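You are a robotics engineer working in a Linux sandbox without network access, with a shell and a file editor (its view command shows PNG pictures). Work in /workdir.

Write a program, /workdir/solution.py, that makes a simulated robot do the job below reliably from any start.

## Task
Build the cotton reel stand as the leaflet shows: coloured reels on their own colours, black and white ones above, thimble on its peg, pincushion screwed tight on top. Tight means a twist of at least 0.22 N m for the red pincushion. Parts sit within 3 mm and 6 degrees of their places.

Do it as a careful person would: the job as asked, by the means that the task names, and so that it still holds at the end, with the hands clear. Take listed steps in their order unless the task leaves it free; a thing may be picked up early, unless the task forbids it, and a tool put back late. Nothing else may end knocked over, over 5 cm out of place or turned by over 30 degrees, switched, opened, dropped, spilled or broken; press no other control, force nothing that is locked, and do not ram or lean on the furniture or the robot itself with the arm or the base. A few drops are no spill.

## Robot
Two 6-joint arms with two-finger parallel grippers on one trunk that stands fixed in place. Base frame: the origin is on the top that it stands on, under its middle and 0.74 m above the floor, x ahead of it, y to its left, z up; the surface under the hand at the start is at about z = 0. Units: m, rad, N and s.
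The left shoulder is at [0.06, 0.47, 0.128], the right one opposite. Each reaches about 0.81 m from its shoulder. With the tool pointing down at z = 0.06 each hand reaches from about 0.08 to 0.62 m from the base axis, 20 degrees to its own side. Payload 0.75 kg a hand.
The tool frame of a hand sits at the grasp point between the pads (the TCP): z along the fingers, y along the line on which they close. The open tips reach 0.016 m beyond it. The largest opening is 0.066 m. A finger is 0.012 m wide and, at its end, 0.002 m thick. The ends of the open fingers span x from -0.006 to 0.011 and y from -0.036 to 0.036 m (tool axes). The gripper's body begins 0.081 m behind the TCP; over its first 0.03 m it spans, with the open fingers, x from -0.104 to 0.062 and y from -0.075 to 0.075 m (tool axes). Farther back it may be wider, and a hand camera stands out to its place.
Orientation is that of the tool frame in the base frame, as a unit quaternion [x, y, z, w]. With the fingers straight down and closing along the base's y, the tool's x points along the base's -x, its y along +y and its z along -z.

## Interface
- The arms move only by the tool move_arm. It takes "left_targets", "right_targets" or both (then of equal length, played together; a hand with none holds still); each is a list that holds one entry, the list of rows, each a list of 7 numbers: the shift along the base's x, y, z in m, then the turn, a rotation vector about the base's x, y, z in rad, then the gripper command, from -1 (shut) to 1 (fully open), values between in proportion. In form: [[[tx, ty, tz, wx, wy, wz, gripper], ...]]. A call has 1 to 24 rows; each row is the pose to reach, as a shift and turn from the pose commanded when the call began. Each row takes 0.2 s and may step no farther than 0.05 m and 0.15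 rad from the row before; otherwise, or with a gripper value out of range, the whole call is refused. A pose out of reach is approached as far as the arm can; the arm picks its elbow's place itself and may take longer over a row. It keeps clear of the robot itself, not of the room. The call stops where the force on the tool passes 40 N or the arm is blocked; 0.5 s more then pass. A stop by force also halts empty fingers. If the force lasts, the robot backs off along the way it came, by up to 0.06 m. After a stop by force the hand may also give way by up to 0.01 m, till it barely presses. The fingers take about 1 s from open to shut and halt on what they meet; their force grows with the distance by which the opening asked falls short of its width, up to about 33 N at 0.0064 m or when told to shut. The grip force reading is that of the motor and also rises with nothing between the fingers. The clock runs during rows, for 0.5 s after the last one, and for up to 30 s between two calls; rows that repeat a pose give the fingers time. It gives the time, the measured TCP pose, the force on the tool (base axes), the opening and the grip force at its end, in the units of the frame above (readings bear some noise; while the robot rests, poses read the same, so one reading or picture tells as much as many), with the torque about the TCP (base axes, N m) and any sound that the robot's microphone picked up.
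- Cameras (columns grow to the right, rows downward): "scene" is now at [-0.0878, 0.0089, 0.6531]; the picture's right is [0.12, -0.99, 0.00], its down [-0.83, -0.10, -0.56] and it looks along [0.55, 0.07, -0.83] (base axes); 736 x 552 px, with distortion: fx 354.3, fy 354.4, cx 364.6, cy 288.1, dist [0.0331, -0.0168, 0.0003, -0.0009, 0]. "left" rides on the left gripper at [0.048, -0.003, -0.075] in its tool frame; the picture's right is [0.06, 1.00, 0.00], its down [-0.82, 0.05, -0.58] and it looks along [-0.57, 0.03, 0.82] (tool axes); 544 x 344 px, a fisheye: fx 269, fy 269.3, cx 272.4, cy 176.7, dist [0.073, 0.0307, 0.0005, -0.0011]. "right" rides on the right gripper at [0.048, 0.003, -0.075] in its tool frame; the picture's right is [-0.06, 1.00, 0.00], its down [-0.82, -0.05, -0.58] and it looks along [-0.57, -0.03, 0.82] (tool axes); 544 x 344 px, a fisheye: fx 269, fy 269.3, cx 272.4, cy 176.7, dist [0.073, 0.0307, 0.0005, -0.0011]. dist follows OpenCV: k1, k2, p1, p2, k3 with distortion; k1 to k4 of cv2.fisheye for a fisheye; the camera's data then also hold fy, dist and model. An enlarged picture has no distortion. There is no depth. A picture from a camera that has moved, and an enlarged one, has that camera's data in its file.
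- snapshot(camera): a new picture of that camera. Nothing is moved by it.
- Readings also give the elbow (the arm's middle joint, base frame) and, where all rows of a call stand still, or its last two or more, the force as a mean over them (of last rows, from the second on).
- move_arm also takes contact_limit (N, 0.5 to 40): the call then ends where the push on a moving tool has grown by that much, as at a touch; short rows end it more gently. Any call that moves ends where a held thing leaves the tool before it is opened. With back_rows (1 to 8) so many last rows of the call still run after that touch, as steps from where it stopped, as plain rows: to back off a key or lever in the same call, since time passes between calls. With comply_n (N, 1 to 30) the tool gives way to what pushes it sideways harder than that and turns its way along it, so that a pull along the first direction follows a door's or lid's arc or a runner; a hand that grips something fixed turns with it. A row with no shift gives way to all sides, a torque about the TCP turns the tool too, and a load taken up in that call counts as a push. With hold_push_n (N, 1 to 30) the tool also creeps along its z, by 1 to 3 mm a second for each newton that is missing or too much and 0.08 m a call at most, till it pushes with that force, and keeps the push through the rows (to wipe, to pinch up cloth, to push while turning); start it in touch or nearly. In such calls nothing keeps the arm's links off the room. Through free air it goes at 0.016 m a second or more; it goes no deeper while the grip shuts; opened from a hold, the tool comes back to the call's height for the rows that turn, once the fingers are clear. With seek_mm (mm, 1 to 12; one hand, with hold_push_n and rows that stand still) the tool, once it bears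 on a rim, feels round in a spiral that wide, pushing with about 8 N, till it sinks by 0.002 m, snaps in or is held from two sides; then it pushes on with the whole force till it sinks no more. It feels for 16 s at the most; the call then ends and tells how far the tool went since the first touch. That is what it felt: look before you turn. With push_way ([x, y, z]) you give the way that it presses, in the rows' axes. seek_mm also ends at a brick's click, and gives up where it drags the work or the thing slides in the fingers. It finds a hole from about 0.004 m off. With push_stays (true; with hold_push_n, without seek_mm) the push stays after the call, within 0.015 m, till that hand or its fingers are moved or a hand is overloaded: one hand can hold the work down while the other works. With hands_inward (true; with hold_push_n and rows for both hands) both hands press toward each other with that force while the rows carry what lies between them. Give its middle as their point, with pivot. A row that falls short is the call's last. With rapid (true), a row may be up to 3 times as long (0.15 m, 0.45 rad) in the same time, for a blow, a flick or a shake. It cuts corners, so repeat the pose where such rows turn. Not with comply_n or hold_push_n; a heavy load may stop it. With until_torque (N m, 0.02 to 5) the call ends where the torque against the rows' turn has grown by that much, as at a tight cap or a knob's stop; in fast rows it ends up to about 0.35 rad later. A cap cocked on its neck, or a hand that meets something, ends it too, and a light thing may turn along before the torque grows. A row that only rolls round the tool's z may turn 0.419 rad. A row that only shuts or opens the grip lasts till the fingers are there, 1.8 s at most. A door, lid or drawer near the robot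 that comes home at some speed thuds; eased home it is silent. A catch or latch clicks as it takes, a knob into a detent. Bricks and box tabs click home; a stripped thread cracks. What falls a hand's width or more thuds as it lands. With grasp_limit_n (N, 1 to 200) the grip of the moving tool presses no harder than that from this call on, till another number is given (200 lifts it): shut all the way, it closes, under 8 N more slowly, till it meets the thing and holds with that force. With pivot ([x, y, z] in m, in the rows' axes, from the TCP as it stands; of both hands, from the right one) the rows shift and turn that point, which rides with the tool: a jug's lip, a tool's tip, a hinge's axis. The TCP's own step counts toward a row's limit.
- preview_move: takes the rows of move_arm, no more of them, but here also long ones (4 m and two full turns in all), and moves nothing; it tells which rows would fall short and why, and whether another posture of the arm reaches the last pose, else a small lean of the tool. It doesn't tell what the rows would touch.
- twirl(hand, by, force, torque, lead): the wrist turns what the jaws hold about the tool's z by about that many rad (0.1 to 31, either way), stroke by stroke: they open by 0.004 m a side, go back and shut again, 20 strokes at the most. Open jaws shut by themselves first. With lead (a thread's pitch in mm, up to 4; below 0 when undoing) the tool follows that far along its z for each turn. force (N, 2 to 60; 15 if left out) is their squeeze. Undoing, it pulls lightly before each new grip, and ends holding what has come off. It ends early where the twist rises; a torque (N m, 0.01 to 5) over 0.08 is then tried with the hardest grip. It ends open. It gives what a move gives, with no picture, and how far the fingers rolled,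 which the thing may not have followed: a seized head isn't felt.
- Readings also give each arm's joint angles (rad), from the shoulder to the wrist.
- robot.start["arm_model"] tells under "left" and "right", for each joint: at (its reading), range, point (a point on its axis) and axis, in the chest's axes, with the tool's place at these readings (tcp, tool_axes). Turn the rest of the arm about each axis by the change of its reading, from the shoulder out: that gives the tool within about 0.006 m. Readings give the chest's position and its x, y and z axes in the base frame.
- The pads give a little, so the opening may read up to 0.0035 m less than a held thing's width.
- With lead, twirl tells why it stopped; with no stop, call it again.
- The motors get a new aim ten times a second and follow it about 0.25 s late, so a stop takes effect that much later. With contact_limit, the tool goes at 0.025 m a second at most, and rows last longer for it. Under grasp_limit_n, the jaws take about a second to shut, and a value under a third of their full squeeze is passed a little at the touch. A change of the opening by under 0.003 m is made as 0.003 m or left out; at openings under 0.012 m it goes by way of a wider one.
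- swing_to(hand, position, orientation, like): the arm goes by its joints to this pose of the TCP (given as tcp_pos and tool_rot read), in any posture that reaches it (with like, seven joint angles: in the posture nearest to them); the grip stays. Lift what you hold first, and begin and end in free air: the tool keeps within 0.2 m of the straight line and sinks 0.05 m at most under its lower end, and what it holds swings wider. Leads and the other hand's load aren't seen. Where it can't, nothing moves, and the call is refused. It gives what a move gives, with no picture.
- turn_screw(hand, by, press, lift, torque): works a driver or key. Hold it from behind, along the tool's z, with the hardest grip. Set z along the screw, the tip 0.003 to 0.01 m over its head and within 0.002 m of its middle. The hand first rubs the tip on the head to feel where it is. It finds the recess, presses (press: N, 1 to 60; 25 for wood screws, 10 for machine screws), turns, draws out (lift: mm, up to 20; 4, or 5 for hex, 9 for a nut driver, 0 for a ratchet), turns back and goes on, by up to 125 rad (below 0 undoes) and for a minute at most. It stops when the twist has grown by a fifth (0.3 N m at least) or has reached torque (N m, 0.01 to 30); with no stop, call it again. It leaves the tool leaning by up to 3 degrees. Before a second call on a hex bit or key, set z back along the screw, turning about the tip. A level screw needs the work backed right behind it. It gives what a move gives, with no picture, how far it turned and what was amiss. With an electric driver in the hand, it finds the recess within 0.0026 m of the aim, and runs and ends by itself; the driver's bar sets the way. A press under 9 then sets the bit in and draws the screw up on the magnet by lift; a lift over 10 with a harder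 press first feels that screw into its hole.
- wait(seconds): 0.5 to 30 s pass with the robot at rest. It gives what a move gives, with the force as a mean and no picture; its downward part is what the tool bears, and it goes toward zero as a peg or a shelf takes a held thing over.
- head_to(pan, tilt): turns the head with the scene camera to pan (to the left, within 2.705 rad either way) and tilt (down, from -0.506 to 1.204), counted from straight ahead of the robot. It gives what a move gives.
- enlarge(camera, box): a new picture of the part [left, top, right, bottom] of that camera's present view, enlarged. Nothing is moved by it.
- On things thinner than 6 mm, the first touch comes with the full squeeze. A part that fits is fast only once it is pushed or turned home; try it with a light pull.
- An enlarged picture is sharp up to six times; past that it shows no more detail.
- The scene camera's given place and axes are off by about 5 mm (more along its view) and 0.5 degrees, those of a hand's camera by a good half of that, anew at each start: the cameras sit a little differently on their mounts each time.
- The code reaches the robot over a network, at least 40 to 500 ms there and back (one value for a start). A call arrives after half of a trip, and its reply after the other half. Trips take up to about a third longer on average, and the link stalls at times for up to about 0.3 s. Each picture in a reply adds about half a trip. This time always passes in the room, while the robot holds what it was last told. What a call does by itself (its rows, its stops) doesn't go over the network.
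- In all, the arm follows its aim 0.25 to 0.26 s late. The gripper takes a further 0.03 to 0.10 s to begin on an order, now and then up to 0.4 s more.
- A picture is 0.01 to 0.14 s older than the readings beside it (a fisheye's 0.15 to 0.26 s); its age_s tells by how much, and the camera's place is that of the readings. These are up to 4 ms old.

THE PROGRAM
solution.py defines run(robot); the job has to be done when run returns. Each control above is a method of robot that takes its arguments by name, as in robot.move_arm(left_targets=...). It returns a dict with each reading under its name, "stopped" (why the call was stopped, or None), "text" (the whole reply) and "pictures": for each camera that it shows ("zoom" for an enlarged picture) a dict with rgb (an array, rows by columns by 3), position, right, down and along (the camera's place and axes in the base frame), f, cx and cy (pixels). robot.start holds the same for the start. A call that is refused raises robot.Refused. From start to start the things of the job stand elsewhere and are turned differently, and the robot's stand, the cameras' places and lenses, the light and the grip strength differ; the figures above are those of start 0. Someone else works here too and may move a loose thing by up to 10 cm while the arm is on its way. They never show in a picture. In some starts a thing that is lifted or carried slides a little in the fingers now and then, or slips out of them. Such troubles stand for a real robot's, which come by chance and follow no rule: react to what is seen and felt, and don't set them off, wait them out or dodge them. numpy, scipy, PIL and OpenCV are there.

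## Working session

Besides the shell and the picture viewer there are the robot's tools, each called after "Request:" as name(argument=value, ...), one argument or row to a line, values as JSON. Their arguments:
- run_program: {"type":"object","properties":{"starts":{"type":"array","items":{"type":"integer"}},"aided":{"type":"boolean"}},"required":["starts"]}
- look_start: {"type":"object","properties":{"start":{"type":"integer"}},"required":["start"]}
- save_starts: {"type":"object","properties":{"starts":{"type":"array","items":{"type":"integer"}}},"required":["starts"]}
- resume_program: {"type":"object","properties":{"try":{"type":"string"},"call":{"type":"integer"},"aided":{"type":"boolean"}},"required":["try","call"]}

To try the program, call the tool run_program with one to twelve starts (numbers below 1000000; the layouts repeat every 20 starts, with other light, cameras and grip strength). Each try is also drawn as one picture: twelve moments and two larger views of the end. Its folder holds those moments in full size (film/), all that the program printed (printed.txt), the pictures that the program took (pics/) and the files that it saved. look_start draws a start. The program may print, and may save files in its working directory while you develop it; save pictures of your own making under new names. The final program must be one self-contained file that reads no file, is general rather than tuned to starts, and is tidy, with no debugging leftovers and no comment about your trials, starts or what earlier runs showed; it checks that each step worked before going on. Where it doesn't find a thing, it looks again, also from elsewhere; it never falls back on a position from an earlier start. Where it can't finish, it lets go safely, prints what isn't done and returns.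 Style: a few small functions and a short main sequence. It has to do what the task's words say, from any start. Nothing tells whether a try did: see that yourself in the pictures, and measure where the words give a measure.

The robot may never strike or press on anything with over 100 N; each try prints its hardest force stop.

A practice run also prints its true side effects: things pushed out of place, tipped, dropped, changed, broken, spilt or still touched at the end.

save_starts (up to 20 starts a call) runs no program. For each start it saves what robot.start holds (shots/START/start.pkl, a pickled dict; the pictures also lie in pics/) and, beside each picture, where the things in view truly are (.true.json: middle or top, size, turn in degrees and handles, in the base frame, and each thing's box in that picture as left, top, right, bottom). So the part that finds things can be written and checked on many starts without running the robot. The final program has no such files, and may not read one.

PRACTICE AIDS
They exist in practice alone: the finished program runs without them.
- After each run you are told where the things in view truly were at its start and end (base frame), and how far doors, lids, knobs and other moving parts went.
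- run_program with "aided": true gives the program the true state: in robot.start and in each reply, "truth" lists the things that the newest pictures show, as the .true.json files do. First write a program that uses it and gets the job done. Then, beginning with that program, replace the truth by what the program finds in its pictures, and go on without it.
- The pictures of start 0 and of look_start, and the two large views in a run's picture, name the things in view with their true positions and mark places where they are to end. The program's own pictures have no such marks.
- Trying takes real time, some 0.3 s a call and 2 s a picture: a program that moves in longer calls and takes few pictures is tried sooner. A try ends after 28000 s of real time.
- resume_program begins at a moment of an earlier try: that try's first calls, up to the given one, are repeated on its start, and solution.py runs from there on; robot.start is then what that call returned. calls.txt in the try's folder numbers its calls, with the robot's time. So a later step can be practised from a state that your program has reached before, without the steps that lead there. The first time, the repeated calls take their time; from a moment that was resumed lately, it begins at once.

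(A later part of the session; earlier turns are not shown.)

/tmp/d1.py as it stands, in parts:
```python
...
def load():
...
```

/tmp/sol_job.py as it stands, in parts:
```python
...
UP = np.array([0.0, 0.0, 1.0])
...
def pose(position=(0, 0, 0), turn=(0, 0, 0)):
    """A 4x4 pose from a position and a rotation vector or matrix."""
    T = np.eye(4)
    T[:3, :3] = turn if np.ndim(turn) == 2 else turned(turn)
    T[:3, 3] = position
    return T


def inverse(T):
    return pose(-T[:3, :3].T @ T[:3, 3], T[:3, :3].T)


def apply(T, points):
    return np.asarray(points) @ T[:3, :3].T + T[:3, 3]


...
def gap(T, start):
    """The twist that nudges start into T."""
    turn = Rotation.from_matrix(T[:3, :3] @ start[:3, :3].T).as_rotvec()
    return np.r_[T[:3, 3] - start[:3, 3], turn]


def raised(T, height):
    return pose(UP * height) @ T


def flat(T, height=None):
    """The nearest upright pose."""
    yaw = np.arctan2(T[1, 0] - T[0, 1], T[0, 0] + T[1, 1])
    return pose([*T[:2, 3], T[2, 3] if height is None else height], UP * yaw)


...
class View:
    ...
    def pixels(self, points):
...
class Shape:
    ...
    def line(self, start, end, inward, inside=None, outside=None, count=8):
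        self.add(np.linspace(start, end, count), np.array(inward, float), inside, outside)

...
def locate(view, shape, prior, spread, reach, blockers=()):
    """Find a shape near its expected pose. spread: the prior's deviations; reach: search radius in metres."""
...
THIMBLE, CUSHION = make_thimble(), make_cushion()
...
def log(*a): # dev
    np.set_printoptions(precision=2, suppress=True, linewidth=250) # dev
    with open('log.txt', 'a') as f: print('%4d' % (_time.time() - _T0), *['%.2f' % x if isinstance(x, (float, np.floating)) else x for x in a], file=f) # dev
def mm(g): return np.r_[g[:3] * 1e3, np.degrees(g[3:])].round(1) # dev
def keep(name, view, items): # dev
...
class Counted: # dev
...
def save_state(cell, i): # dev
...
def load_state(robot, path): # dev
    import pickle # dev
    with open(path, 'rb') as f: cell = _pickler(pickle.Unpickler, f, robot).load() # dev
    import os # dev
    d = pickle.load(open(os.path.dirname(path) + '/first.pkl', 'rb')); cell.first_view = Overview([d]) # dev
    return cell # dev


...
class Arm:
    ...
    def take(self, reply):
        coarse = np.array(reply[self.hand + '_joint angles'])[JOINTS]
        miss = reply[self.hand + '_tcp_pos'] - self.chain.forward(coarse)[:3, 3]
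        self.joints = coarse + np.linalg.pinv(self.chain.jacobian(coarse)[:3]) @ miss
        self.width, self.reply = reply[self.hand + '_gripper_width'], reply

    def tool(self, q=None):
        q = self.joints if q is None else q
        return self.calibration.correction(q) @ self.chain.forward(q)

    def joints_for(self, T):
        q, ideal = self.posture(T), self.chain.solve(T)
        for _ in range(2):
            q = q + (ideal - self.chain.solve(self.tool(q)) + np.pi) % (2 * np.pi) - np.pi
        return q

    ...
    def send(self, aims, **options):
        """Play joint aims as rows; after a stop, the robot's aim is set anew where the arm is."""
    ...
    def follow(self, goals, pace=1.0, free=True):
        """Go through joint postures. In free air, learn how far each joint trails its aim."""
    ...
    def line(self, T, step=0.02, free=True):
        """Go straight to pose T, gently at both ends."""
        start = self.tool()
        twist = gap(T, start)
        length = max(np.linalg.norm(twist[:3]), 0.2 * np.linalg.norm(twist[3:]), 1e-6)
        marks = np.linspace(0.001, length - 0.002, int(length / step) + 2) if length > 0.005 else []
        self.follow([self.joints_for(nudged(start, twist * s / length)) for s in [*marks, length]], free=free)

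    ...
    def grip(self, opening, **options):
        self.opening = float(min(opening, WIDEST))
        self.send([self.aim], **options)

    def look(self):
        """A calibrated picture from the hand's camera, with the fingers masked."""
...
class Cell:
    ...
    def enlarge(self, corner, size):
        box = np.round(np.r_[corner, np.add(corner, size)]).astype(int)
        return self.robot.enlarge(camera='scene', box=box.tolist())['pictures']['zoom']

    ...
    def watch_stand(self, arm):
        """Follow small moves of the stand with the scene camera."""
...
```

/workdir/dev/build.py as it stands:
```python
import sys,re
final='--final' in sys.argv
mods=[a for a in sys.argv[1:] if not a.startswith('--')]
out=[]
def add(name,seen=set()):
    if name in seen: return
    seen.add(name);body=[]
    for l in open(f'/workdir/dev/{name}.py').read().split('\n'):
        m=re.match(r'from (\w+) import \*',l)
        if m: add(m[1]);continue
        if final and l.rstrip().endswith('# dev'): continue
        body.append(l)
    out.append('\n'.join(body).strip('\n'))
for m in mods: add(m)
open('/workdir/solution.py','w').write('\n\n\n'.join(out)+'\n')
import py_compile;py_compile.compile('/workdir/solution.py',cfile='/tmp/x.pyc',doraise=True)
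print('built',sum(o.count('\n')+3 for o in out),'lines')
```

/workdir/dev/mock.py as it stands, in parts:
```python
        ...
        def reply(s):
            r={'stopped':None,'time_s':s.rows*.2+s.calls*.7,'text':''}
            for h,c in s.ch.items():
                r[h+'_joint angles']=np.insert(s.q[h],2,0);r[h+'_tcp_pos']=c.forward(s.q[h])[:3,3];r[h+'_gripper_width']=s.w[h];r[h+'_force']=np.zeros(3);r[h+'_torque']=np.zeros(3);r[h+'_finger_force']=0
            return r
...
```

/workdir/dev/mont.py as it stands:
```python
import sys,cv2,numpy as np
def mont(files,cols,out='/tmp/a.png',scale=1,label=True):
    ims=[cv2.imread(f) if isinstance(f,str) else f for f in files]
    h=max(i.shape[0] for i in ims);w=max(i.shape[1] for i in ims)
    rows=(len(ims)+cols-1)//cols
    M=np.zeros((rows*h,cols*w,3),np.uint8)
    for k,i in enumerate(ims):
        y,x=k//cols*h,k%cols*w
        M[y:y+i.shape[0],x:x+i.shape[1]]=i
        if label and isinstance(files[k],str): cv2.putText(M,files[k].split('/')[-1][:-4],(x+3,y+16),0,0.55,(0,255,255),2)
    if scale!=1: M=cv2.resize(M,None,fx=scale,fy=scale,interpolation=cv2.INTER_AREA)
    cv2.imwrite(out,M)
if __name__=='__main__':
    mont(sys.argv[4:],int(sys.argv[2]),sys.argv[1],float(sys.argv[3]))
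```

Request:
resume_program(
  try="013_start11",
  call=447,
)

```text
start 11: the program ran to its end; ended at 1128 s after 15 calls; force stops 0; side effects: none; picture: runs/016_start11/film.png
truly, at the start (base frame, m): reel stand foot middle [0.296, -0.093, 0.087], turned -98.0 degrees; red cotton reel middle [0.306, 0.066, 0.021], turned 163.0 degrees; orange cotton reel middle [0.221, -0.359, 0.021], turned 99.0 degrees; yellow cotton reel middle [0.446, 0.101, 0.021], turned -120.0 degrees; green cotton reel middle [0.156, 0.129, 0.021], turned 177.0 degrees; teal cotton reel middle [0.389, -0.447, 0.021], turned 82.0 degrees; blue cotton reel middle [0.422, 0.166, 0.021], turned 22.0 degrees; purple cotton reel middle [0.476, -0.028, 0.021], turned 49.0 degrees; pink cotton reel middle [0.116, 0.214, 0.021], turned -64.0 degrees; white cotton reel middle [0.104, -0.08, 0.021], turned -76.0 degrees; black cotton reel middle [0.195, 0.06, 0.021], turned 12.0 degrees; white cotton reel middle [0.491, 0.161, 0.021], turned -126.0 degrees; black cotton reel middle [0.269, 0.188, 0.021], turned 31.0 degrees; silver thimble middle [0.46, -0.202, 0.012], turned 88.0 degrees; long turned pillar middle [0.457, -0.417, 0.034], turned 149.0 degrees; round tier middle [0.262, -0.485, 0.02], turned 87.0 degrees
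truly, at the end (base frame, m): reel stand foot middle [0.297, -0.094, 0.087], turned -99.0 degrees; red cotton reel middle [0.244, -0.085, 0.043], turned 145.0 degrees; orange cotton reel middle [0.256, -0.141, 0.043], turned 120.0 degrees; yellow cotton reel middle [0.304, -0.171, 0.043], turned -129.0 degrees; green cotton reel middle [0.359, -0.158, 0.043], turned 137.0 degrees; teal cotton reel middle [0.39, -0.11, 0.043], turned 168.0 degrees; blue cotton reel middle [0.377, -0.055, 0.043], turned -18.0 degrees; purple cotton reel middle [0.329, -0.024, 0.043], turned 39.0 degrees; pink cotton reel middle [0.273, -0.038, 0.043], turned -68.0 degrees; white cotton reel middle [0.349, -0.077, 0.121], turned -85.0 degrees; black cotton reel middle [0.337, -0.127, 0.121], turned 39.0 degrees; white cotton reel middle [0.286, -0.118, 0.121], turned 172.0 degrees; black cotton reel middle [0.296, -0.066, 0.121], turned -20.0 degrees; silver thimble middle [0.199, -0.077, 0.034], turned 124.0 degrees; long turned pillar middle [0.317, -0.098, 0.056], turned -171.0 degrees; round tier middle [0.317, -0.097, 0.11], turned 168.0 degrees
```

```bash
cd /workdir/runs/016_start11; cat log.txt | cut -c1-420; python3 ../../dev/mont.py /tmp/m.png 4 0.55 s?.jpg; ls
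```

```text
 699 seat [ -1.   -0.4  13.1   0.2   0.  150.1] [ 0.98  0.32  1.23 -0.04  1.6   0.1 ]
 701 down 3.00 [-0.   0.3 -3.3  0.2 -0.1  0. ] [4.6 8.4 2.1]
 706 down 6.00 [ 0.5  0.6 -5.7  0.2 -0.3  0. ] [0.3 2.  1.6]
 713 down 9.00 [ 0.3  0.3 -9.3  0.2 -0.2  0. ] [1.2 1.8 2.1]
 801 twirl 0 [   7.2    0.2  -11.7    0.1    1.9 -170.8] [ 0.97  0.33  1.25 -0.03  1.56  3.06] [ 0.  -0.8 -1.3] [ 0.08 -0.11  0.02] 866.10
 801 ['fingers rolled: 4.416', 'strokes: 5']
 874 STOP 8 twirl the arm has no room for the strokes
 874 twirl 1 [   4.4    5.   -15.2   -0.6    1.7 -170.2] [ 0.97  0.35  1.24 -0.02  1.56  3.06] [2.5 5.3 0.7] [-0.04 -0.03 -0.01] 924.30
 874 ['fingers rolled: 0.593', 'strokes: 3', 'stopped: the arm has no room for the strokes']
 983 twirl 2 [   5.6    2.4  -19.    -1.6    1.8 -170.9] [ 0.96  0.35  1.25 -0.01  1.55  3.06] [2.1 5.  1.7] [0.02 0.03 0.02] 995.70
 983 ['fingers rolled: 2.845', 'strokes: 5']
1123 twirl 3 [   4.1   -0.1  -42.5   -1.3    3.3 -149.1] [0.96 0.33 1.35 0.   1.46 2.67] [0.6 1.  2.2] [-0.08  0.04  0.  ] 1061.30
1123 ['fingers rolled: 3.997', 'strokes: 4']
1310 twirl 4 [   3.    -1.4  -43.1   -1.5    3.7 -146.9] [0.95 0.33 1.36 0.01 1.45 2.63] [1.  1.7 0.3] [ 0.1  -0.03  0.03] 1127.60
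1310 ['fingers rolled: 1.606', 'strokes: 3']
calls.txt
film
film.png
log.txt
pics
printed.txt
s0.jpg
s1.jpg
s2.jpg
s3.jpg
s4.jpg
s5.jpg
s6.jpg
solution.py
```

View /tmp/m.png

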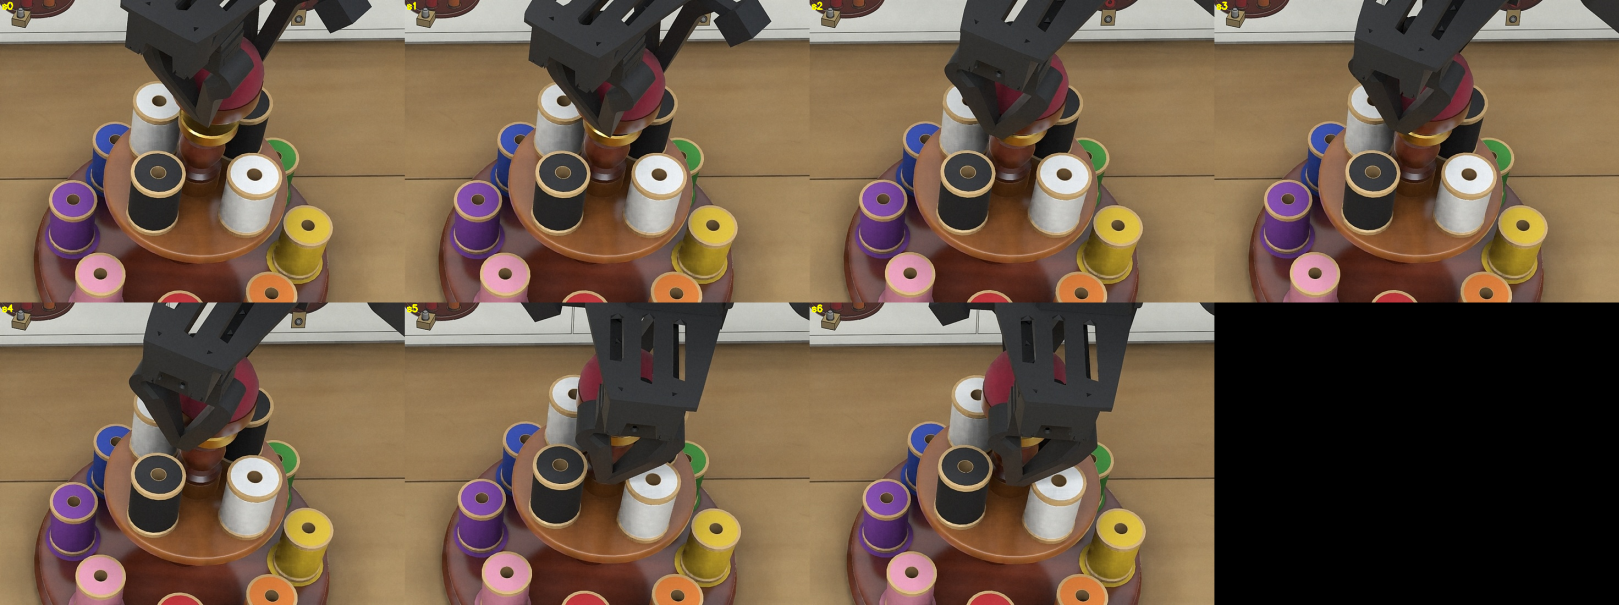

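```bash
cd /workdir
cat > dev/x_screw.py <<'E'
from job import *


def shot(cell, name):
    size = cell.scene.size / 9
    middle = cell.scene.pixels(apply(cell.stand.pose, [0, 0, 0.175]))
    box = np.round(np.r_[middle - size / 2, middle + size / 2]).astype(int)
    r = cell.robot.enlarge(camera='scene', box=box.tolist())
    cv2.imwrite(name + '.jpg', np.asarray(r['pictures']['zoom']['rgb'])[:, :, ::-1])
    t = r.get('truth', [])
    log('   truth', len(t), [{k: v for k, v in x.items() if k not in ('box', 'size', 'name')} for x in t if 'cushion' in x['name']], [x['yaw'] for x in t if 'foot' in x['name']])


def run(robot):
    robot = Counted(robot)
    cell = load_state(robot, '/workdir/runs/013_start11/state18.pkl')
    arm = [a for a in cell.arms if a.load][0]
    h = arm.hand
    seat = flat(arm.tool() @ arm.load.pose, 0.164)
    seat[:2, 3] += [0.0005, 0.0004]
    held = inverse(arm.load.pose)
    at = lambda angle, height: raised(seat, height) @ pose(turn=-UP * angle) @ held

    def say(*a):
        g = gap(arm.tool() @ arm.load.pose, seat)
        log(*a, mm(g[[0, 1, 2, 3, 3, 3]])[:3], 'q5 %.3f aim %.3f' % (arm.joints[5], arm.aim[5]), 'F', np.array(arm.reply[h + '_force']), 'T', np.array(arm.reply[h + '_torque']), 'w %.1f' % (arm.width * 1e3), arm.reply[h + '_finger_force'])
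    shot(cell, 's00')
    for d in (9, 6, 3, 0, -3):
        arm.line(at(0, d / 1e3), 0.005, free=False)
        say('down', d)
    shot(cell, 's01')
    a, height = 0, 0.0
    for i in range(5):
        stopped = False
        while a < 2.5 and not stopped:
            b = min(a + 0.87, 2.6)
            qs = [arm.joints_for(at(x, height)) for x in np.linspace(a, b, 9)[1:]]
            lead = arm.aim - arm.joints_for(at(a, height)) if a in (0, -2.6) else lead
            try:
                arm.send([q + lead for q in qs], until_torque=0.15)
            except Trouble:
                stopped = True
            a = b
            say('turn', a)
        shot(cell, 's%02d' % (2 * i + 2))
        if stopped:
            break
        arm.grip(0.06)
        height = 0.002
        arm.follow([arm.joints_for(at(x, height + .002)) for x in np.linspace(2.6, -2.6, 12)[1:]])
        arm.line(at(-2.6, height))
        a = -2.6
        say('back')
        shot(cell, 's%02d' % (2 * i + 3))
        arm.grip(0, grasp_limit_n=12)
        say('grip')
E
python3 dev/build.py x_screw
```

```text
built 1466 lines
```

Request:
resume_program(
  try="013_start11",
  call=447,
  aided=true,
)

```text
start 11: the program ran to its end; ended at 958 s after 74 calls; force stops 0; side effects: reel cushion is still touched; picture: runs/017_start11/film.png
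truly, at the start (base frame, m): reel stand foot middle [0.296, -0.093, 0.087], turned -98.0 degrees; red cotton reel middle [0.306, 0.066, 0.021], turned 163.0 degrees; orange cotton reel middle [0.221, -0.359, 0.021], turned 99.0 degrees; yellow cotton reel middle [0.446, 0.101, 0.021], turned -120.0 degrees; green cotton reel middle [0.156, 0.129, 0.021], turned 177.0 degrees; teal cotton reel middle [0.389, -0.447, 0.021], turned 82.0 degrees; blue cotton reel middle [0.422, 0.166, 0.021], turned 22.0 degrees; purple cotton reel middle [0.476, -0.028, 0.021], turned 49.0 degrees; pink cotton reel middle [0.116, 0.214, 0.021], turned -64.0 degrees; white cotton reel middle [0.104, -0.08, 0.021], turned -76.0 degrees; black cotton reel middle [0.195, 0.06, 0.021], turned 12.0 degrees; white cotton reel middle [0.491, 0.161, 0.021], turned -126.0 degrees; black cotton reel middle [0.269, 0.188, 0.021], turned 31.0 degrees; silver thimble middle [0.46, -0.202, 0.012], turned 88.0 degrees; long turned pillar middle [0.457, -0.417, 0.034], turned 149.0 degrees; round tier middle [0.262, -0.485, 0.02], turned 87.0 degrees
truly, at the end (base frame, m): reel stand foot middle [0.299, -0.095, 0.087], turned -100.0 degrees; red cotton reel middle [0.246, -0.085, 0.043], turned 144.0 degrees; orange cotton reel middle [0.256, -0.141, 0.043], turned 119.0 degrees; yellow cotton reel middle [0.304, -0.172, 0.043], turned -130.0 degrees; green cotton reel middle [0.36, -0.16, 0.043], turned 137.0 degrees; teal cotton reel middle [0.391, -0.112, 0.043], turned 167.0 degrees; blue cotton reel middle [0.379, -0.057, 0.043], turned -19.0 degrees; purple cotton reel middle [0.332, -0.025, 0.043], turned 38.0 degrees; pink cotton reel middle [0.275, -0.038, 0.043], turned -69.0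 degrees; white cotton reel middle [0.346, -0.075, 0.121], turned -108.0 degrees; black cotton reel middle [0.343, -0.127, 0.121], turned 45.0 degrees; white cotton reel middle [0.29, -0.123, 0.121], turned -177.0 degrees; black cotton reel middle [0.294, -0.069, 0.121], turned 9.0 degrees; silver thimble middle [0.2, -0.076, 0.034], turned 123.0 degrees; round tier middle [0.318, -0.098, 0.11], turned 175.0 degrees; short turned pillar middle [0.318, -0.098, 0.134], turned -73.0 degrees
```

```bash
cd /workdir/runs/017_start11; cat log.txt | cut -c1-260; python3 ../../dev/mont.py /tmp/m.png 4 0.5 s??.jpg
```

```text
   2    truth 16 [] [-98.0]
   5 down 9 [-0.1  0.3  8.5] q5 0.096 aim 0.103 F [1.5 3.7 2.5] T [-0.08  0.09  0.01] w 46.7 23.10
  12 down 6 [-0.   0.4  5.4] q5 0.096 aim 0.103 F [1.3 1.4 3.1] T [-0.09  0.16  0.01] w 46.7 22.20
  19 down 3 [0.1 0.5 3.2] q5 0.096 aim 0.103 F [1.2 2.9 5.9] T [-0.1   0.12 -0.03] w 46.4 22.30
  28 down 0 [0.1 0.5 3.1] q5 0.096 aim 0.103 F [ 0.7  1.4 11.3] T [-0.12  0.14 -0.03] w 46.4 22.60
  39 down -3 [0.2 0.7 3.1] q5 0.098 aim 0.103 F [ 1.   2.4 12.6] T [-0.09  0.16 -0.04] w 46.4 22.00
  41    truth 16 [] [-98.0]
  57 turn 0.87 [-0.1  0.9  2.8] q5 0.967 aim 0.980 F [-0.5 -1.3  7. ] T [-0.1   0.03  0.05] w 46.4 22.00
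  71 turn 1.74 [0.  1.9 2. ] q5 1.843 aim 1.851 F [0.8 1.  6.5] T [-0.18  0.16  0.03] w 46.0 20.80
  84 turn 2.60 [1.4 2.  1.7] q5 2.702 aim 2.706 F [0.1 0.8 4.9] T [ 0.15 -0.05  0.13] w 46.0 20.70
  87    truth 16 [] [-98.0]
  99 back [0.2 0.5 1.9] q5 -2.515 aim -2.513 F [4.8 7.8 2.6] T [-0.11  0.01 -0.01] w 60.0 0.10
 100    truth 16 [] [-98.0]
 106 grip [0.2 0.2 2.1] q5 -2.515 aim -2.513 F [3.5 5.6 1.3] T [-0.09  0.06  0.07] w 46.4 9.80
 118 turn -1.73 [0.3 0.5 2.1] q5 -1.660 aim -1.646 F [5.3 8.7 3.1] T [-0.23  0.06  0.08] w 46.0 10.00
 134 turn -0.86 [0.2 1.1 1.6] q5 -0.791 aim -0.774 F [3.6 6.3 1.4] T [-0.14  0.02  0.03] w 46.0 9.90
 147 turn 0.01 [0.6 1.  1.6] q5 0.087 aim 0.104 F [3.8 6.7 2.2] T [-0.23 -0.1   0.04] w 46.0 9.50
 161 turn 0.88 [0.2 0.6 2.1] q5 0.972 aim 0.981 F [ 1.1  1.6 -2.7] T [ 0.03 -0.08  0.08] w 46.0 10.10
 175 turn 1.75 [-0.2 -1.7  3.2] q5 1.845 aim 1.852 F [-1.1 -3.3 -3.4] T [ 0.07 -0.03  0.04] w 46.0 10.40
 188 turn 2.60 [ 1.1 -1.9  3.2] q5 2.691 aim 2.697 F [ 0.6 -1.  -1.1] T [-0.02 -0.04  0.07] w 46.0 9.90
 190    truth 16 [] [-100.0]
 203 back [1.  0.6 2.8] q5 -2.510 aim -2.513 F [0.6 0.1 2.6] T [-0.1   0.1  -0.01] w 60.0 0.10
 203    truth 16 [] [-100.0]
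 210 grip [ 2.4 -1.3  1.6] q5 -2.515 aim -2.513 F [-0.9 -3.1  0.9] T [ 0.07 -0.15  0.02] w 46.0 9.90
 223 turn -1.73 [ 2.4 -1.3  1.2] q5 -1.663 aim -1.647 F [2.3 2.1 7. ] T [-0.09 -0.1   0.05] w 46.0 10.20
 237 turn -0.86 [ 2.5 -1.2  0.4] q5 -0.792 aim -0.774 F [2.5 1.6 8.5] T [-0.11  0.1   0.07] w 46.0 10.00
 251 turn 0.01 [ 2.7 -1.2  0.2] q5 0.089 aim 0.104 F [3.2 2.3 7.6] T [-0.2   0.06  0.01] w 46.0 10.40
 265 turn 0.88 [ 3.1 -1.4 -0.4] q5 0.969 aim 0.981 F [ 2.3  0.9 -0.5] T [-0.22  0.06  0.07] w 46.0 10.20
 280 turn 1.75 [ 2.7 -1.7 -0.6] q5 1.845 aim 1.852 F [-2.8 -4.8 -0.6] T [ 0.18 -0.24  0.08] w 46.0 9.60
 292 turn 2.60 [ 2.5 -2.1 -0.6] q5 2.688 aim 2.697 F [-1.8 -5.5  0.4] T [ 0.06 -0.27  0.02] w 46.0 10.70
 294    truth 16 [] [-100.0]
 306 back [-0.3  0.6  0.9] q5 -2.506 aim -2.507 F [4.9 6.6 1.6] T [-0.09  0.14  0.  ] w 60.0 0.10
 307    truth 16 [] [-100.0]
 312 grip [ 2.1 -1.2  1.2] q5 -2.506 aim -2.507 F [ 5.5  7.5 -1.2] T [-0.12  0.08  0.03] w 46.4 9.50
 325 turn -1.73 [ 2.1 -1.2  1. ] q5 -1.658 aim -1.641 F [6.7 9.2 1.4] T [-0.22  0.14  0.02] w 46.4 9.60
 342 turn -0.86 [ 2.5 -0.8  1. ] q5 -0.789 aim -0.768 F [6.  8.7 0. ] T [-0.11  0.04  0.03] w 46.4 10.00
 355 turn 0.01 [ 2.7 -1.3  1.2] q5 0.087 aim 0.109 F [ 7.   8.7 -0.1] T [-0.2  -0.03  0.03] w 46.4 9.20
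 369 turn 0.88 [ 2.8 -1.4  1.4] q5 0.977 aim 0.986 F [4.8 6.4 0.6] T [-0.25  0.09  0.05] w 46.4 9.80
 381 turn 1.75 [ 1.6 -3.5  2.4] q5 1.854 aim 1.858 F [-0.9 -4.6 -2.8] T [ 0.04 -0.08  0.07] w 46.4 9.80
 394 turn 2.60 [ 2.1 -3.1  2.6] q5 2.700 aim 2.702 F [1.4 0.1 0.6] T [0.02 0.22 0.02] w 46.0 9.40
 396    truth 16 [] [-100.0]
 408 back [ 0.  -0.4  1.4] q5 -2.512 aim -2.518 F [0.8 1.9 3. ] T [-0.07  0.13 -0.04] w 60.0 0.00
 409    truth 16 [] [-100.0]
 416 grip [ 1.9 -2.7  0.2] q5 -2.519 aim -2.518 F [ 0.3 -0.2  5.6] T [-0.16  0.09  0.01] w 46.4 9.60
 430 turn -1.73 [ 2.5 -1.5 -0.1] q5 -1.672 aim -1.652 F [2.2 1.4 8.3] T [-0.23  0.05  0.05] w 46.4 9.70
 444 turn -0.86 [ 2.8 -1.3 -1. ] q5 -0.799 aim -0.779 F [2.  0.7 7.9] T [-0.14  0.1   0.04] w 46.4 9.30
 460 turn 0.01 [ 4.2 -1.  -1.5] q5 0.080 aim 0.098 F [3.1 1.5 3.9] T [-0.1   0.16  0.06] w 46.0 9.90
 472 turn 0.88 [ 4.9 -2.7 -1.8] q5 0.963 aim 0.975 F [-2.  -3.4 -0.1] T [ 0.02 -0.06  0.05] w 46.0 10.00
 485 turn 1.75 [ 4.  -3.4 -1.9] q5 1.838 aim 1.846 F [-0.1 -4.3  0.2] T [-0.17  0.19  0.04] w 46.0 9.80
 498 turn 2.60 [ 2.7 -3.9 -2.2] q5 2.690 aim 2.691 F [-3.5 -8.1 -0.6] T [ 0.07 -0.12  0.11] w 46.0 9.60
 500    truth 16 [] [-100.0]
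 513 back [0.  0.2 1.1] q5 -2.513 aim -2.509 F [5.3 7.2 1.3] T [-0.09  0.07  0.01] w 60.0 0.10
 513    truth 16 [] [-100.0]
 522 grip [ 2.2 -2.6  1.4] q5 -2.512 aim -2.509 F [ 3.3  3.4 -0.6] T [ 0.12 -0.02 -0.03] w 46.4 9.40
```

View /tmp/m.png

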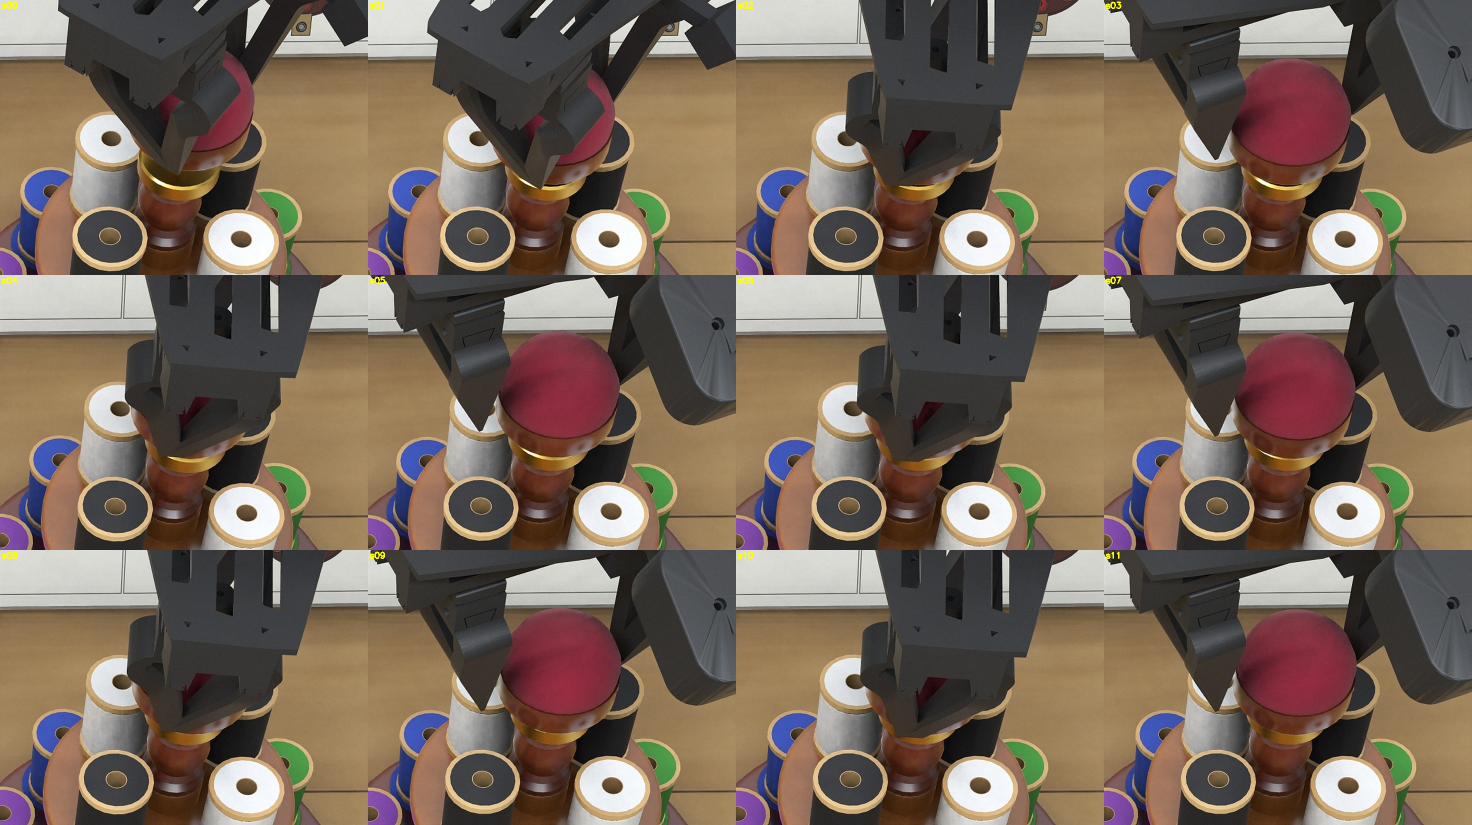

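```bash
cd /workdir; tail -2 runs/017_start11/calls.txt
python3 - <<'E'
s=open('/workdir/dev/x_screw.py').read()
i=s.index("    shot(cell, 's00')")
s=s[:i]+'''    arm.take(robot.start)
    arm.aim = arm.joints.copy()
    arm.opening = 0
    a, height = -2.6, 0.0
    for i in range(5):
        stopped = False
        while a < 2.5 and not stopped:
            b = min(a + 1.74, 2.6)
            qs = [arm.joints_for(at(x, height)) for x in np.linspace(a, b, 14)[1:]]
            lead = arm.aim - arm.joints_for(at(a, height)) if a in (0, -2.6) else lead
            try:
                arm.send([q + lead for q in qs], until_torque=0.15)
            except Trouble:
                stopped = True
            a = b
            say('turn', a)
        shot(cell, 's%02d' % (2 * i + 2))
        if stopped:
            log(arm.reply['text'][-300:])
            break
        arm.grip(0.06)
        arm.follow([arm.joints_for(at(x, height + .002)) for x in np.linspace(2.6, -2.6, 12)[1:]])
        arm.line(at(-2.6, height))
        a = -2.6
        say('back')
        shot(cell, 's%02d' % (2 * i + 3))
        arm.grip(0, grasp_limit_n=12)
        say('grip')
    save_state(cell, 19)
'''
open('/workdir/dev/x_screw.py','w').write(s)
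E
python3 dev/build.py x_screw
```

```text
520 955.1 s enlarge
521 957.4 s move_arm
built 1465 lines
```

Request:
resume_program(
  try="017_start11",
  call=521,
  aided=true,
)

```text
start 11: the program ran to its end; ended at 964 s after 3 calls; force stops 0; side effects: reel cushion is still touched; picture: runs/018_start11/film.png
truly, at the start (base frame, m): reel stand foot middle [0.296, -0.093, 0.087], turned -98.0 degrees; red cotton reel middle [0.306, 0.066, 0.021], turned 163.0 degrees; orange cotton reel middle [0.221, -0.359, 0.021], turned 99.0 degrees; yellow cotton reel middle [0.446, 0.101, 0.021], turned -120.0 degrees; green cotton reel middle [0.156, 0.129, 0.021], turned 177.0 degrees; teal cotton reel middle [0.389, -0.447, 0.021], turned 82.0 degrees; blue cotton reel middle [0.422, 0.166, 0.021], turned 22.0 degrees; purple cotton reel middle [0.476, -0.028, 0.021], turned 49.0 degrees; pink cotton reel middle [0.116, 0.214, 0.021], turned -64.0 degrees; white cotton reel middle [0.104, -0.08, 0.021], turned -76.0 degrees; black cotton reel middle [0.195, 0.06, 0.021], turned 12.0 degrees; white cotton reel middle [0.491, 0.161, 0.021], turned -126.0 degrees; black cotton reel middle [0.269, 0.188, 0.021], turned 31.0 degrees; silver thimble middle [0.46, -0.202, 0.012], turned 88.0 degrees; long turned pillar middle [0.457, -0.417, 0.034], turned 149.0 degrees; round tier middle [0.262, -0.485, 0.02], turned 87.0 degrees
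truly, at the end (base frame, m): reel stand foot middle [0.299, -0.097, 0.087], turned -101.0 degrees; red cotton reel middle [0.246, -0.086, 0.043], turned 143.0 degrees; orange cotton reel middle [0.255, -0.142, 0.043], turned 118.0 degrees; yellow cotton reel middle [0.303, -0.174, 0.043], turned -131.0 degrees; green cotton reel middle [0.358, -0.163, 0.043], turned 135.0 degrees; teal cotton reel middle [0.391, -0.116, 0.043], turned 166.0 degrees; blue cotton reel middle [0.379, -0.06, 0.043], turned -21.0 degrees; purple cotton reel middle [0.333, -0.028, 0.043], turned 37.0 degrees; pink cotton reel middle [0.276, -0.04, 0.043], turned -70.0 degrees; white cotton reel middle [0.347, -0.078, 0.121], turned -110.0 degrees; black cotton reel middle [0.342, -0.13, 0.121], turned 44.0 degrees; white cotton reel middle [0.289, -0.125, 0.121], turned -178.0 degrees; black cotton reel middle [0.294, -0.071, 0.121], turned 7.0 degrees; silver thimble middle [0.2, -0.076, 0.034], turned 122.0 degrees; round tier middle [0.318, -0.101, 0.11], turned 174.0 degrees; short turned pillar middle [0.318, -0.101, 0.134], turned -74.0 degrees
```

```bash
cd /workdir/runs/018_start11; cat log.txt | cut -c1-460; cat calls.txt | tail -4
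```

```text
 419 turn -0.86 [ 3.  -3.2  2.1] q5 -0.768 aim -0.773 F [ 2.7  0.  -1.3] T [ 0.12 -0.06  0.05] w 46.4 10.00
 428 STOP 2 move_arm stopped in row 5 (right hand): the torque grew by the amount asked; the commanded pose is now the measured one
 428 turn 0.88 [ 2.2 -9.   3.2] q5 -0.326 aim -0.318 F [-2.4 -4.2 -1.7] T [ 0.09 -0.01 -0.18] w 45.6 9.10
 430    truth 16 [] [-101.0]
 430 ts allow a turn about the tool's z of: [3.316, -2.618]
chest position: [-0.0001, 0.0001, 0.1282]
chest axes: [[1.0, 0.0, 0.0], [0.0, 1.0, 0.0], [0.0, 0.0, 1.0]]
head pan, tilt: [0.002, 1.0]
stopped in row 5 (right hand): the torque grew by the amount asked; the commanded pose is now the measured one
 430 == step 19 call 3
521 957.4 s move_arm
522 961.2 s move_arm
523 963.0 s move_arm
524 963.3 s enlarge
```

```bash
cd /workdir; cp runs/013_start11/first.pkl runs/018_start11/; python3 - <<'E'
s=open('/workdir/dev/x_screw.py').read()
s=s.replace("013_start11/state18","018_start11/state19")
s=s.replace("seat = flat(arm.tool() @ arm.load.pose, 0.164)\n    seat[:2, 3] += [0.0005, 0.0004]","seat = flat(arm.tool() @ arm.load.pose, 0.164)")
i=s.index("    arm.take(robot.start)")
s=s[:i]+'''    arm.grip(0.062)
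    say('open')
    for k in range(2):
        cell.watch_stand(arm)
        seat[:2, 3] = cell.stand.pose[:2, 3]
        arm.line(at(-0.4, 0.0))
    view = arm.look()
    T, score, _ = locate(view, CUSHION, seat, [0.003, 0.003, 0.004, 0.01, 0.01, 0.001], 0.006)
    log('cushion', score, mm(gap(T, seat)), keep('cushion', view, [(CUSHION, T, [])]))
    r = robot.snapshot(camera=h)
    log([(x['name'][:9], x['centre']) for x in r.get('truth', [])][-4:])
    arm.grip(0, grasp_limit_n=30)
    say('grip')
    lead = arm.aim - arm.joints_for(at(-0.4, 0))
    for a in np.arange(-0.37, 0.2, 0.03):
        arm.send([arm.joints_for(at(a, 0)) + lead])
        say('turn', a, [x['yaw'] for x in arm.reply.get('truth', []) if 'foot' in x['name']])
        if arm.reply[h + '_torque'][2] > 0.5: break
    shot(cell, 's1')
    cell.watch_stand(arm)
    save_state(cell, 20)
'''
open('/workdir/dev/x_screw.py','w').write(s)
E
python3 dev/build.py x_screw
```

```text
built 1456 lines
```

Request:
resume_program(
  try="018_start11",
  call=524,
  aided=true,
)

```text
start 11: the program ran to its end; ended at 986 s after 21 calls; force stops 0; side effects: reel cushion is still touched; picture: runs/019_start11/film.png
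truly, at the start (base frame, m): reel stand foot middle [0.296, -0.093, 0.087], turned -98.0 degrees; red cotton reel middle [0.306, 0.066, 0.021], turned 163.0 degrees; orange cotton reel middle [0.221, -0.359, 0.021], turned 99.0 degrees; yellow cotton reel middle [0.446, 0.101, 0.021], turned -120.0 degrees; green cotton reel middle [0.156, 0.129, 0.021], turned 177.0 degrees; teal cotton reel middle [0.389, -0.447, 0.021], turned 82.0 degrees; blue cotton reel middle [0.422, 0.166, 0.021], turned 22.0 degrees; purple cotton reel middle [0.476, -0.028, 0.021], turned 49.0 degrees; pink cotton reel middle [0.116, 0.214, 0.021], turned -64.0 degrees; white cotton reel middle [0.104, -0.08, 0.021], turned -76.0 degrees; black cotton reel middle [0.195, 0.06, 0.021], turned 12.0 degrees; white cotton reel middle [0.491, 0.161, 0.021], turned -126.0 degrees; black cotton reel middle [0.269, 0.188, 0.021], turned 31.0 degrees; silver thimble middle [0.46, -0.202, 0.012], turned 88.0 degrees; long turned pillar middle [0.457, -0.417, 0.034], turned 149.0 degrees; round tier middle [0.262, -0.485, 0.02], turned 87.0 degrees
truly, at the end (base frame, m): reel stand foot middle [0.299, -0.097, 0.087], turned -102.0 degrees; red cotton reel middle [0.246, -0.085, 0.043], turned 142.0 degrees; orange cotton reel middle [0.255, -0.142, 0.043], turned 118.0 degrees; yellow cotton reel middle [0.302, -0.174, 0.043], turned -131.0 degrees; green cotton reel middle [0.358, -0.163, 0.043], turned 135.0 degrees; teal cotton reel middle [0.39, -0.116, 0.043], turned 166.0 degrees; blue cotton reel middle [0.379, -0.06, 0.043], turned -21.0 degrees; purple cotton reel middle [0.333, -0.028, 0.043], turned 37.0 degrees; pink cotton reel middle [0.276, -0.04, 0.043], turned -71.0 degrees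; white cotton reel middle [0.347, -0.078, 0.121], turned -110.0 degrees; black cotton reel middle [0.341, -0.13, 0.121], turned 43.0 degrees; white cotton reel middle [0.289, -0.124, 0.121], turned -179.0 degrees; black cotton reel middle [0.294, -0.071, 0.121], turned 7.0 degrees; silver thimble middle [0.2, -0.076, 0.034], turned 122.0 degrees; long turned pillar middle [0.318, -0.101, 0.056], turned -170.0 degrees; round tier middle [0.318, -0.101, 0.11], turned 173.0 degrees
```

```bash
cd /workdir/runs/019_start11; cat log.txt | cut -c1-260; python3 ../../dev/mont.py /tmp/m.png 2 0.8 k*cushion.jpg s1.jpg
```

```text
  45 open [0.3 0.1 3.3] q5 -0.330 aim -0.318 F [-0.7  0.  -0.3] T [ 0.07 -0.08  0.02] w 62.3 0.10
  47  watch 0.54 [ 2.3 -5.6  0.   0.   0.  -3.5] k001
  51  watch 0.54 [ 0.  0.  0.  0.  0. -0.] k002
  53 cushion 0.37 [-0.1  0.6 -0.9 -0.1 -0.   0. ] k003
  53 [('black cot', [0.294, -0.071, 0.121]), ('silver th', [0.2, -0.076, 0.034]), ('long turn', [0.318, -0.101, 0.056]), ('round tie', [0.318, -0.101, 0.11])]
  59 grip [ 0.1 -1.8 -0.6] q5 -0.757 aim -0.717 F [ 4.8  6.  -0.4] T [-0.07  0.11  0.06] w 45.6 32.50
  64 turn -0.37 [-101.0] [ 0.  -2.2 -0.5] q5 -0.744 aim -0.687 F [3.1 3.4 0.7] T [ 0.12 -0.1   0.14] w 45.6 32.90
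  70 turn -0.34 [-101.0] [ 0.2 -2.5 -0.5] q5 -0.721 aim -0.657 F [3.3 2.6 0.9] T [-0.08 -0.04  0.27] w 45.2 31.30
  76 turn -0.31 [-101.0] [ 0.2 -3.1 -0.3] q5 -0.695 aim -0.627 F [ 3.4  3.2 -0.1] T [0.05 0.17 0.27] w 45.2 31.40
  82 turn -0.28 [-101.0] [ 0.1 -3.1 -0.3] q5 -0.670 aim -0.596 F [2.5 2.3 0.5] T [-0.04 -0.2   0.34] w 45.2 31.10
  88 turn -0.25 [-102.0] [-0.  -3.1 -0.3] q5 -0.641 aim -0.566 F [ 1.6  1.1 -0.1] T [-0.01 -0.19  0.35] w 45.2 30.80
  94 turn -0.22 [-102.0] [ 0.1 -3.3 -0.5] q5 -0.609 aim -0.536 F [4.7 5.6 1.8] T [-0.17  0.23  0.37] w 45.2 31.70
 100 turn -0.19 [-102.0] [ 0.1 -3.3 -0.5] q5 -0.583 aim -0.506 F [ 2.1  2.  -0.4] T [-0.03 -0.12  0.4 ] w 44.8 31.30
 106 turn -0.16 [-102.0] [-0.1 -3.4 -0.5] q5 -0.560 aim -0.475 F [ 3.4  2.  -0.1] T [-0.06 -0.09  0.43] w 44.8 31.10
 112 turn -0.13 [-102.0] [-0.2 -3.5 -0.4] q5 -0.529 aim -0.445 F [ 2.2  1.5 -0.2] T [0.12 0.08 0.45] w 44.8 30.70
 118 turn -0.10 [-102.0] [-0.6 -3.8 -0.5] q5 -0.501 aim -0.415 F [ 0.9 -0.6  0.2] T [ 0.06 -0.09  0.47] w 44.8 31.20
 124 turn -0.07 [-102.0] [-0.6 -4.  -0.6] q5 -0.473 aim -0.385 F [ 2.1 -0.2  1.9] T [0.06 0.16 0.53] w 44.8 30.70
 126    truth 16 [] [-102.0]
 130  watch 0.54 [-0.1  0.1 -0.   0.   0.  -0.2] k004
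 130 == step 20 call 21
```

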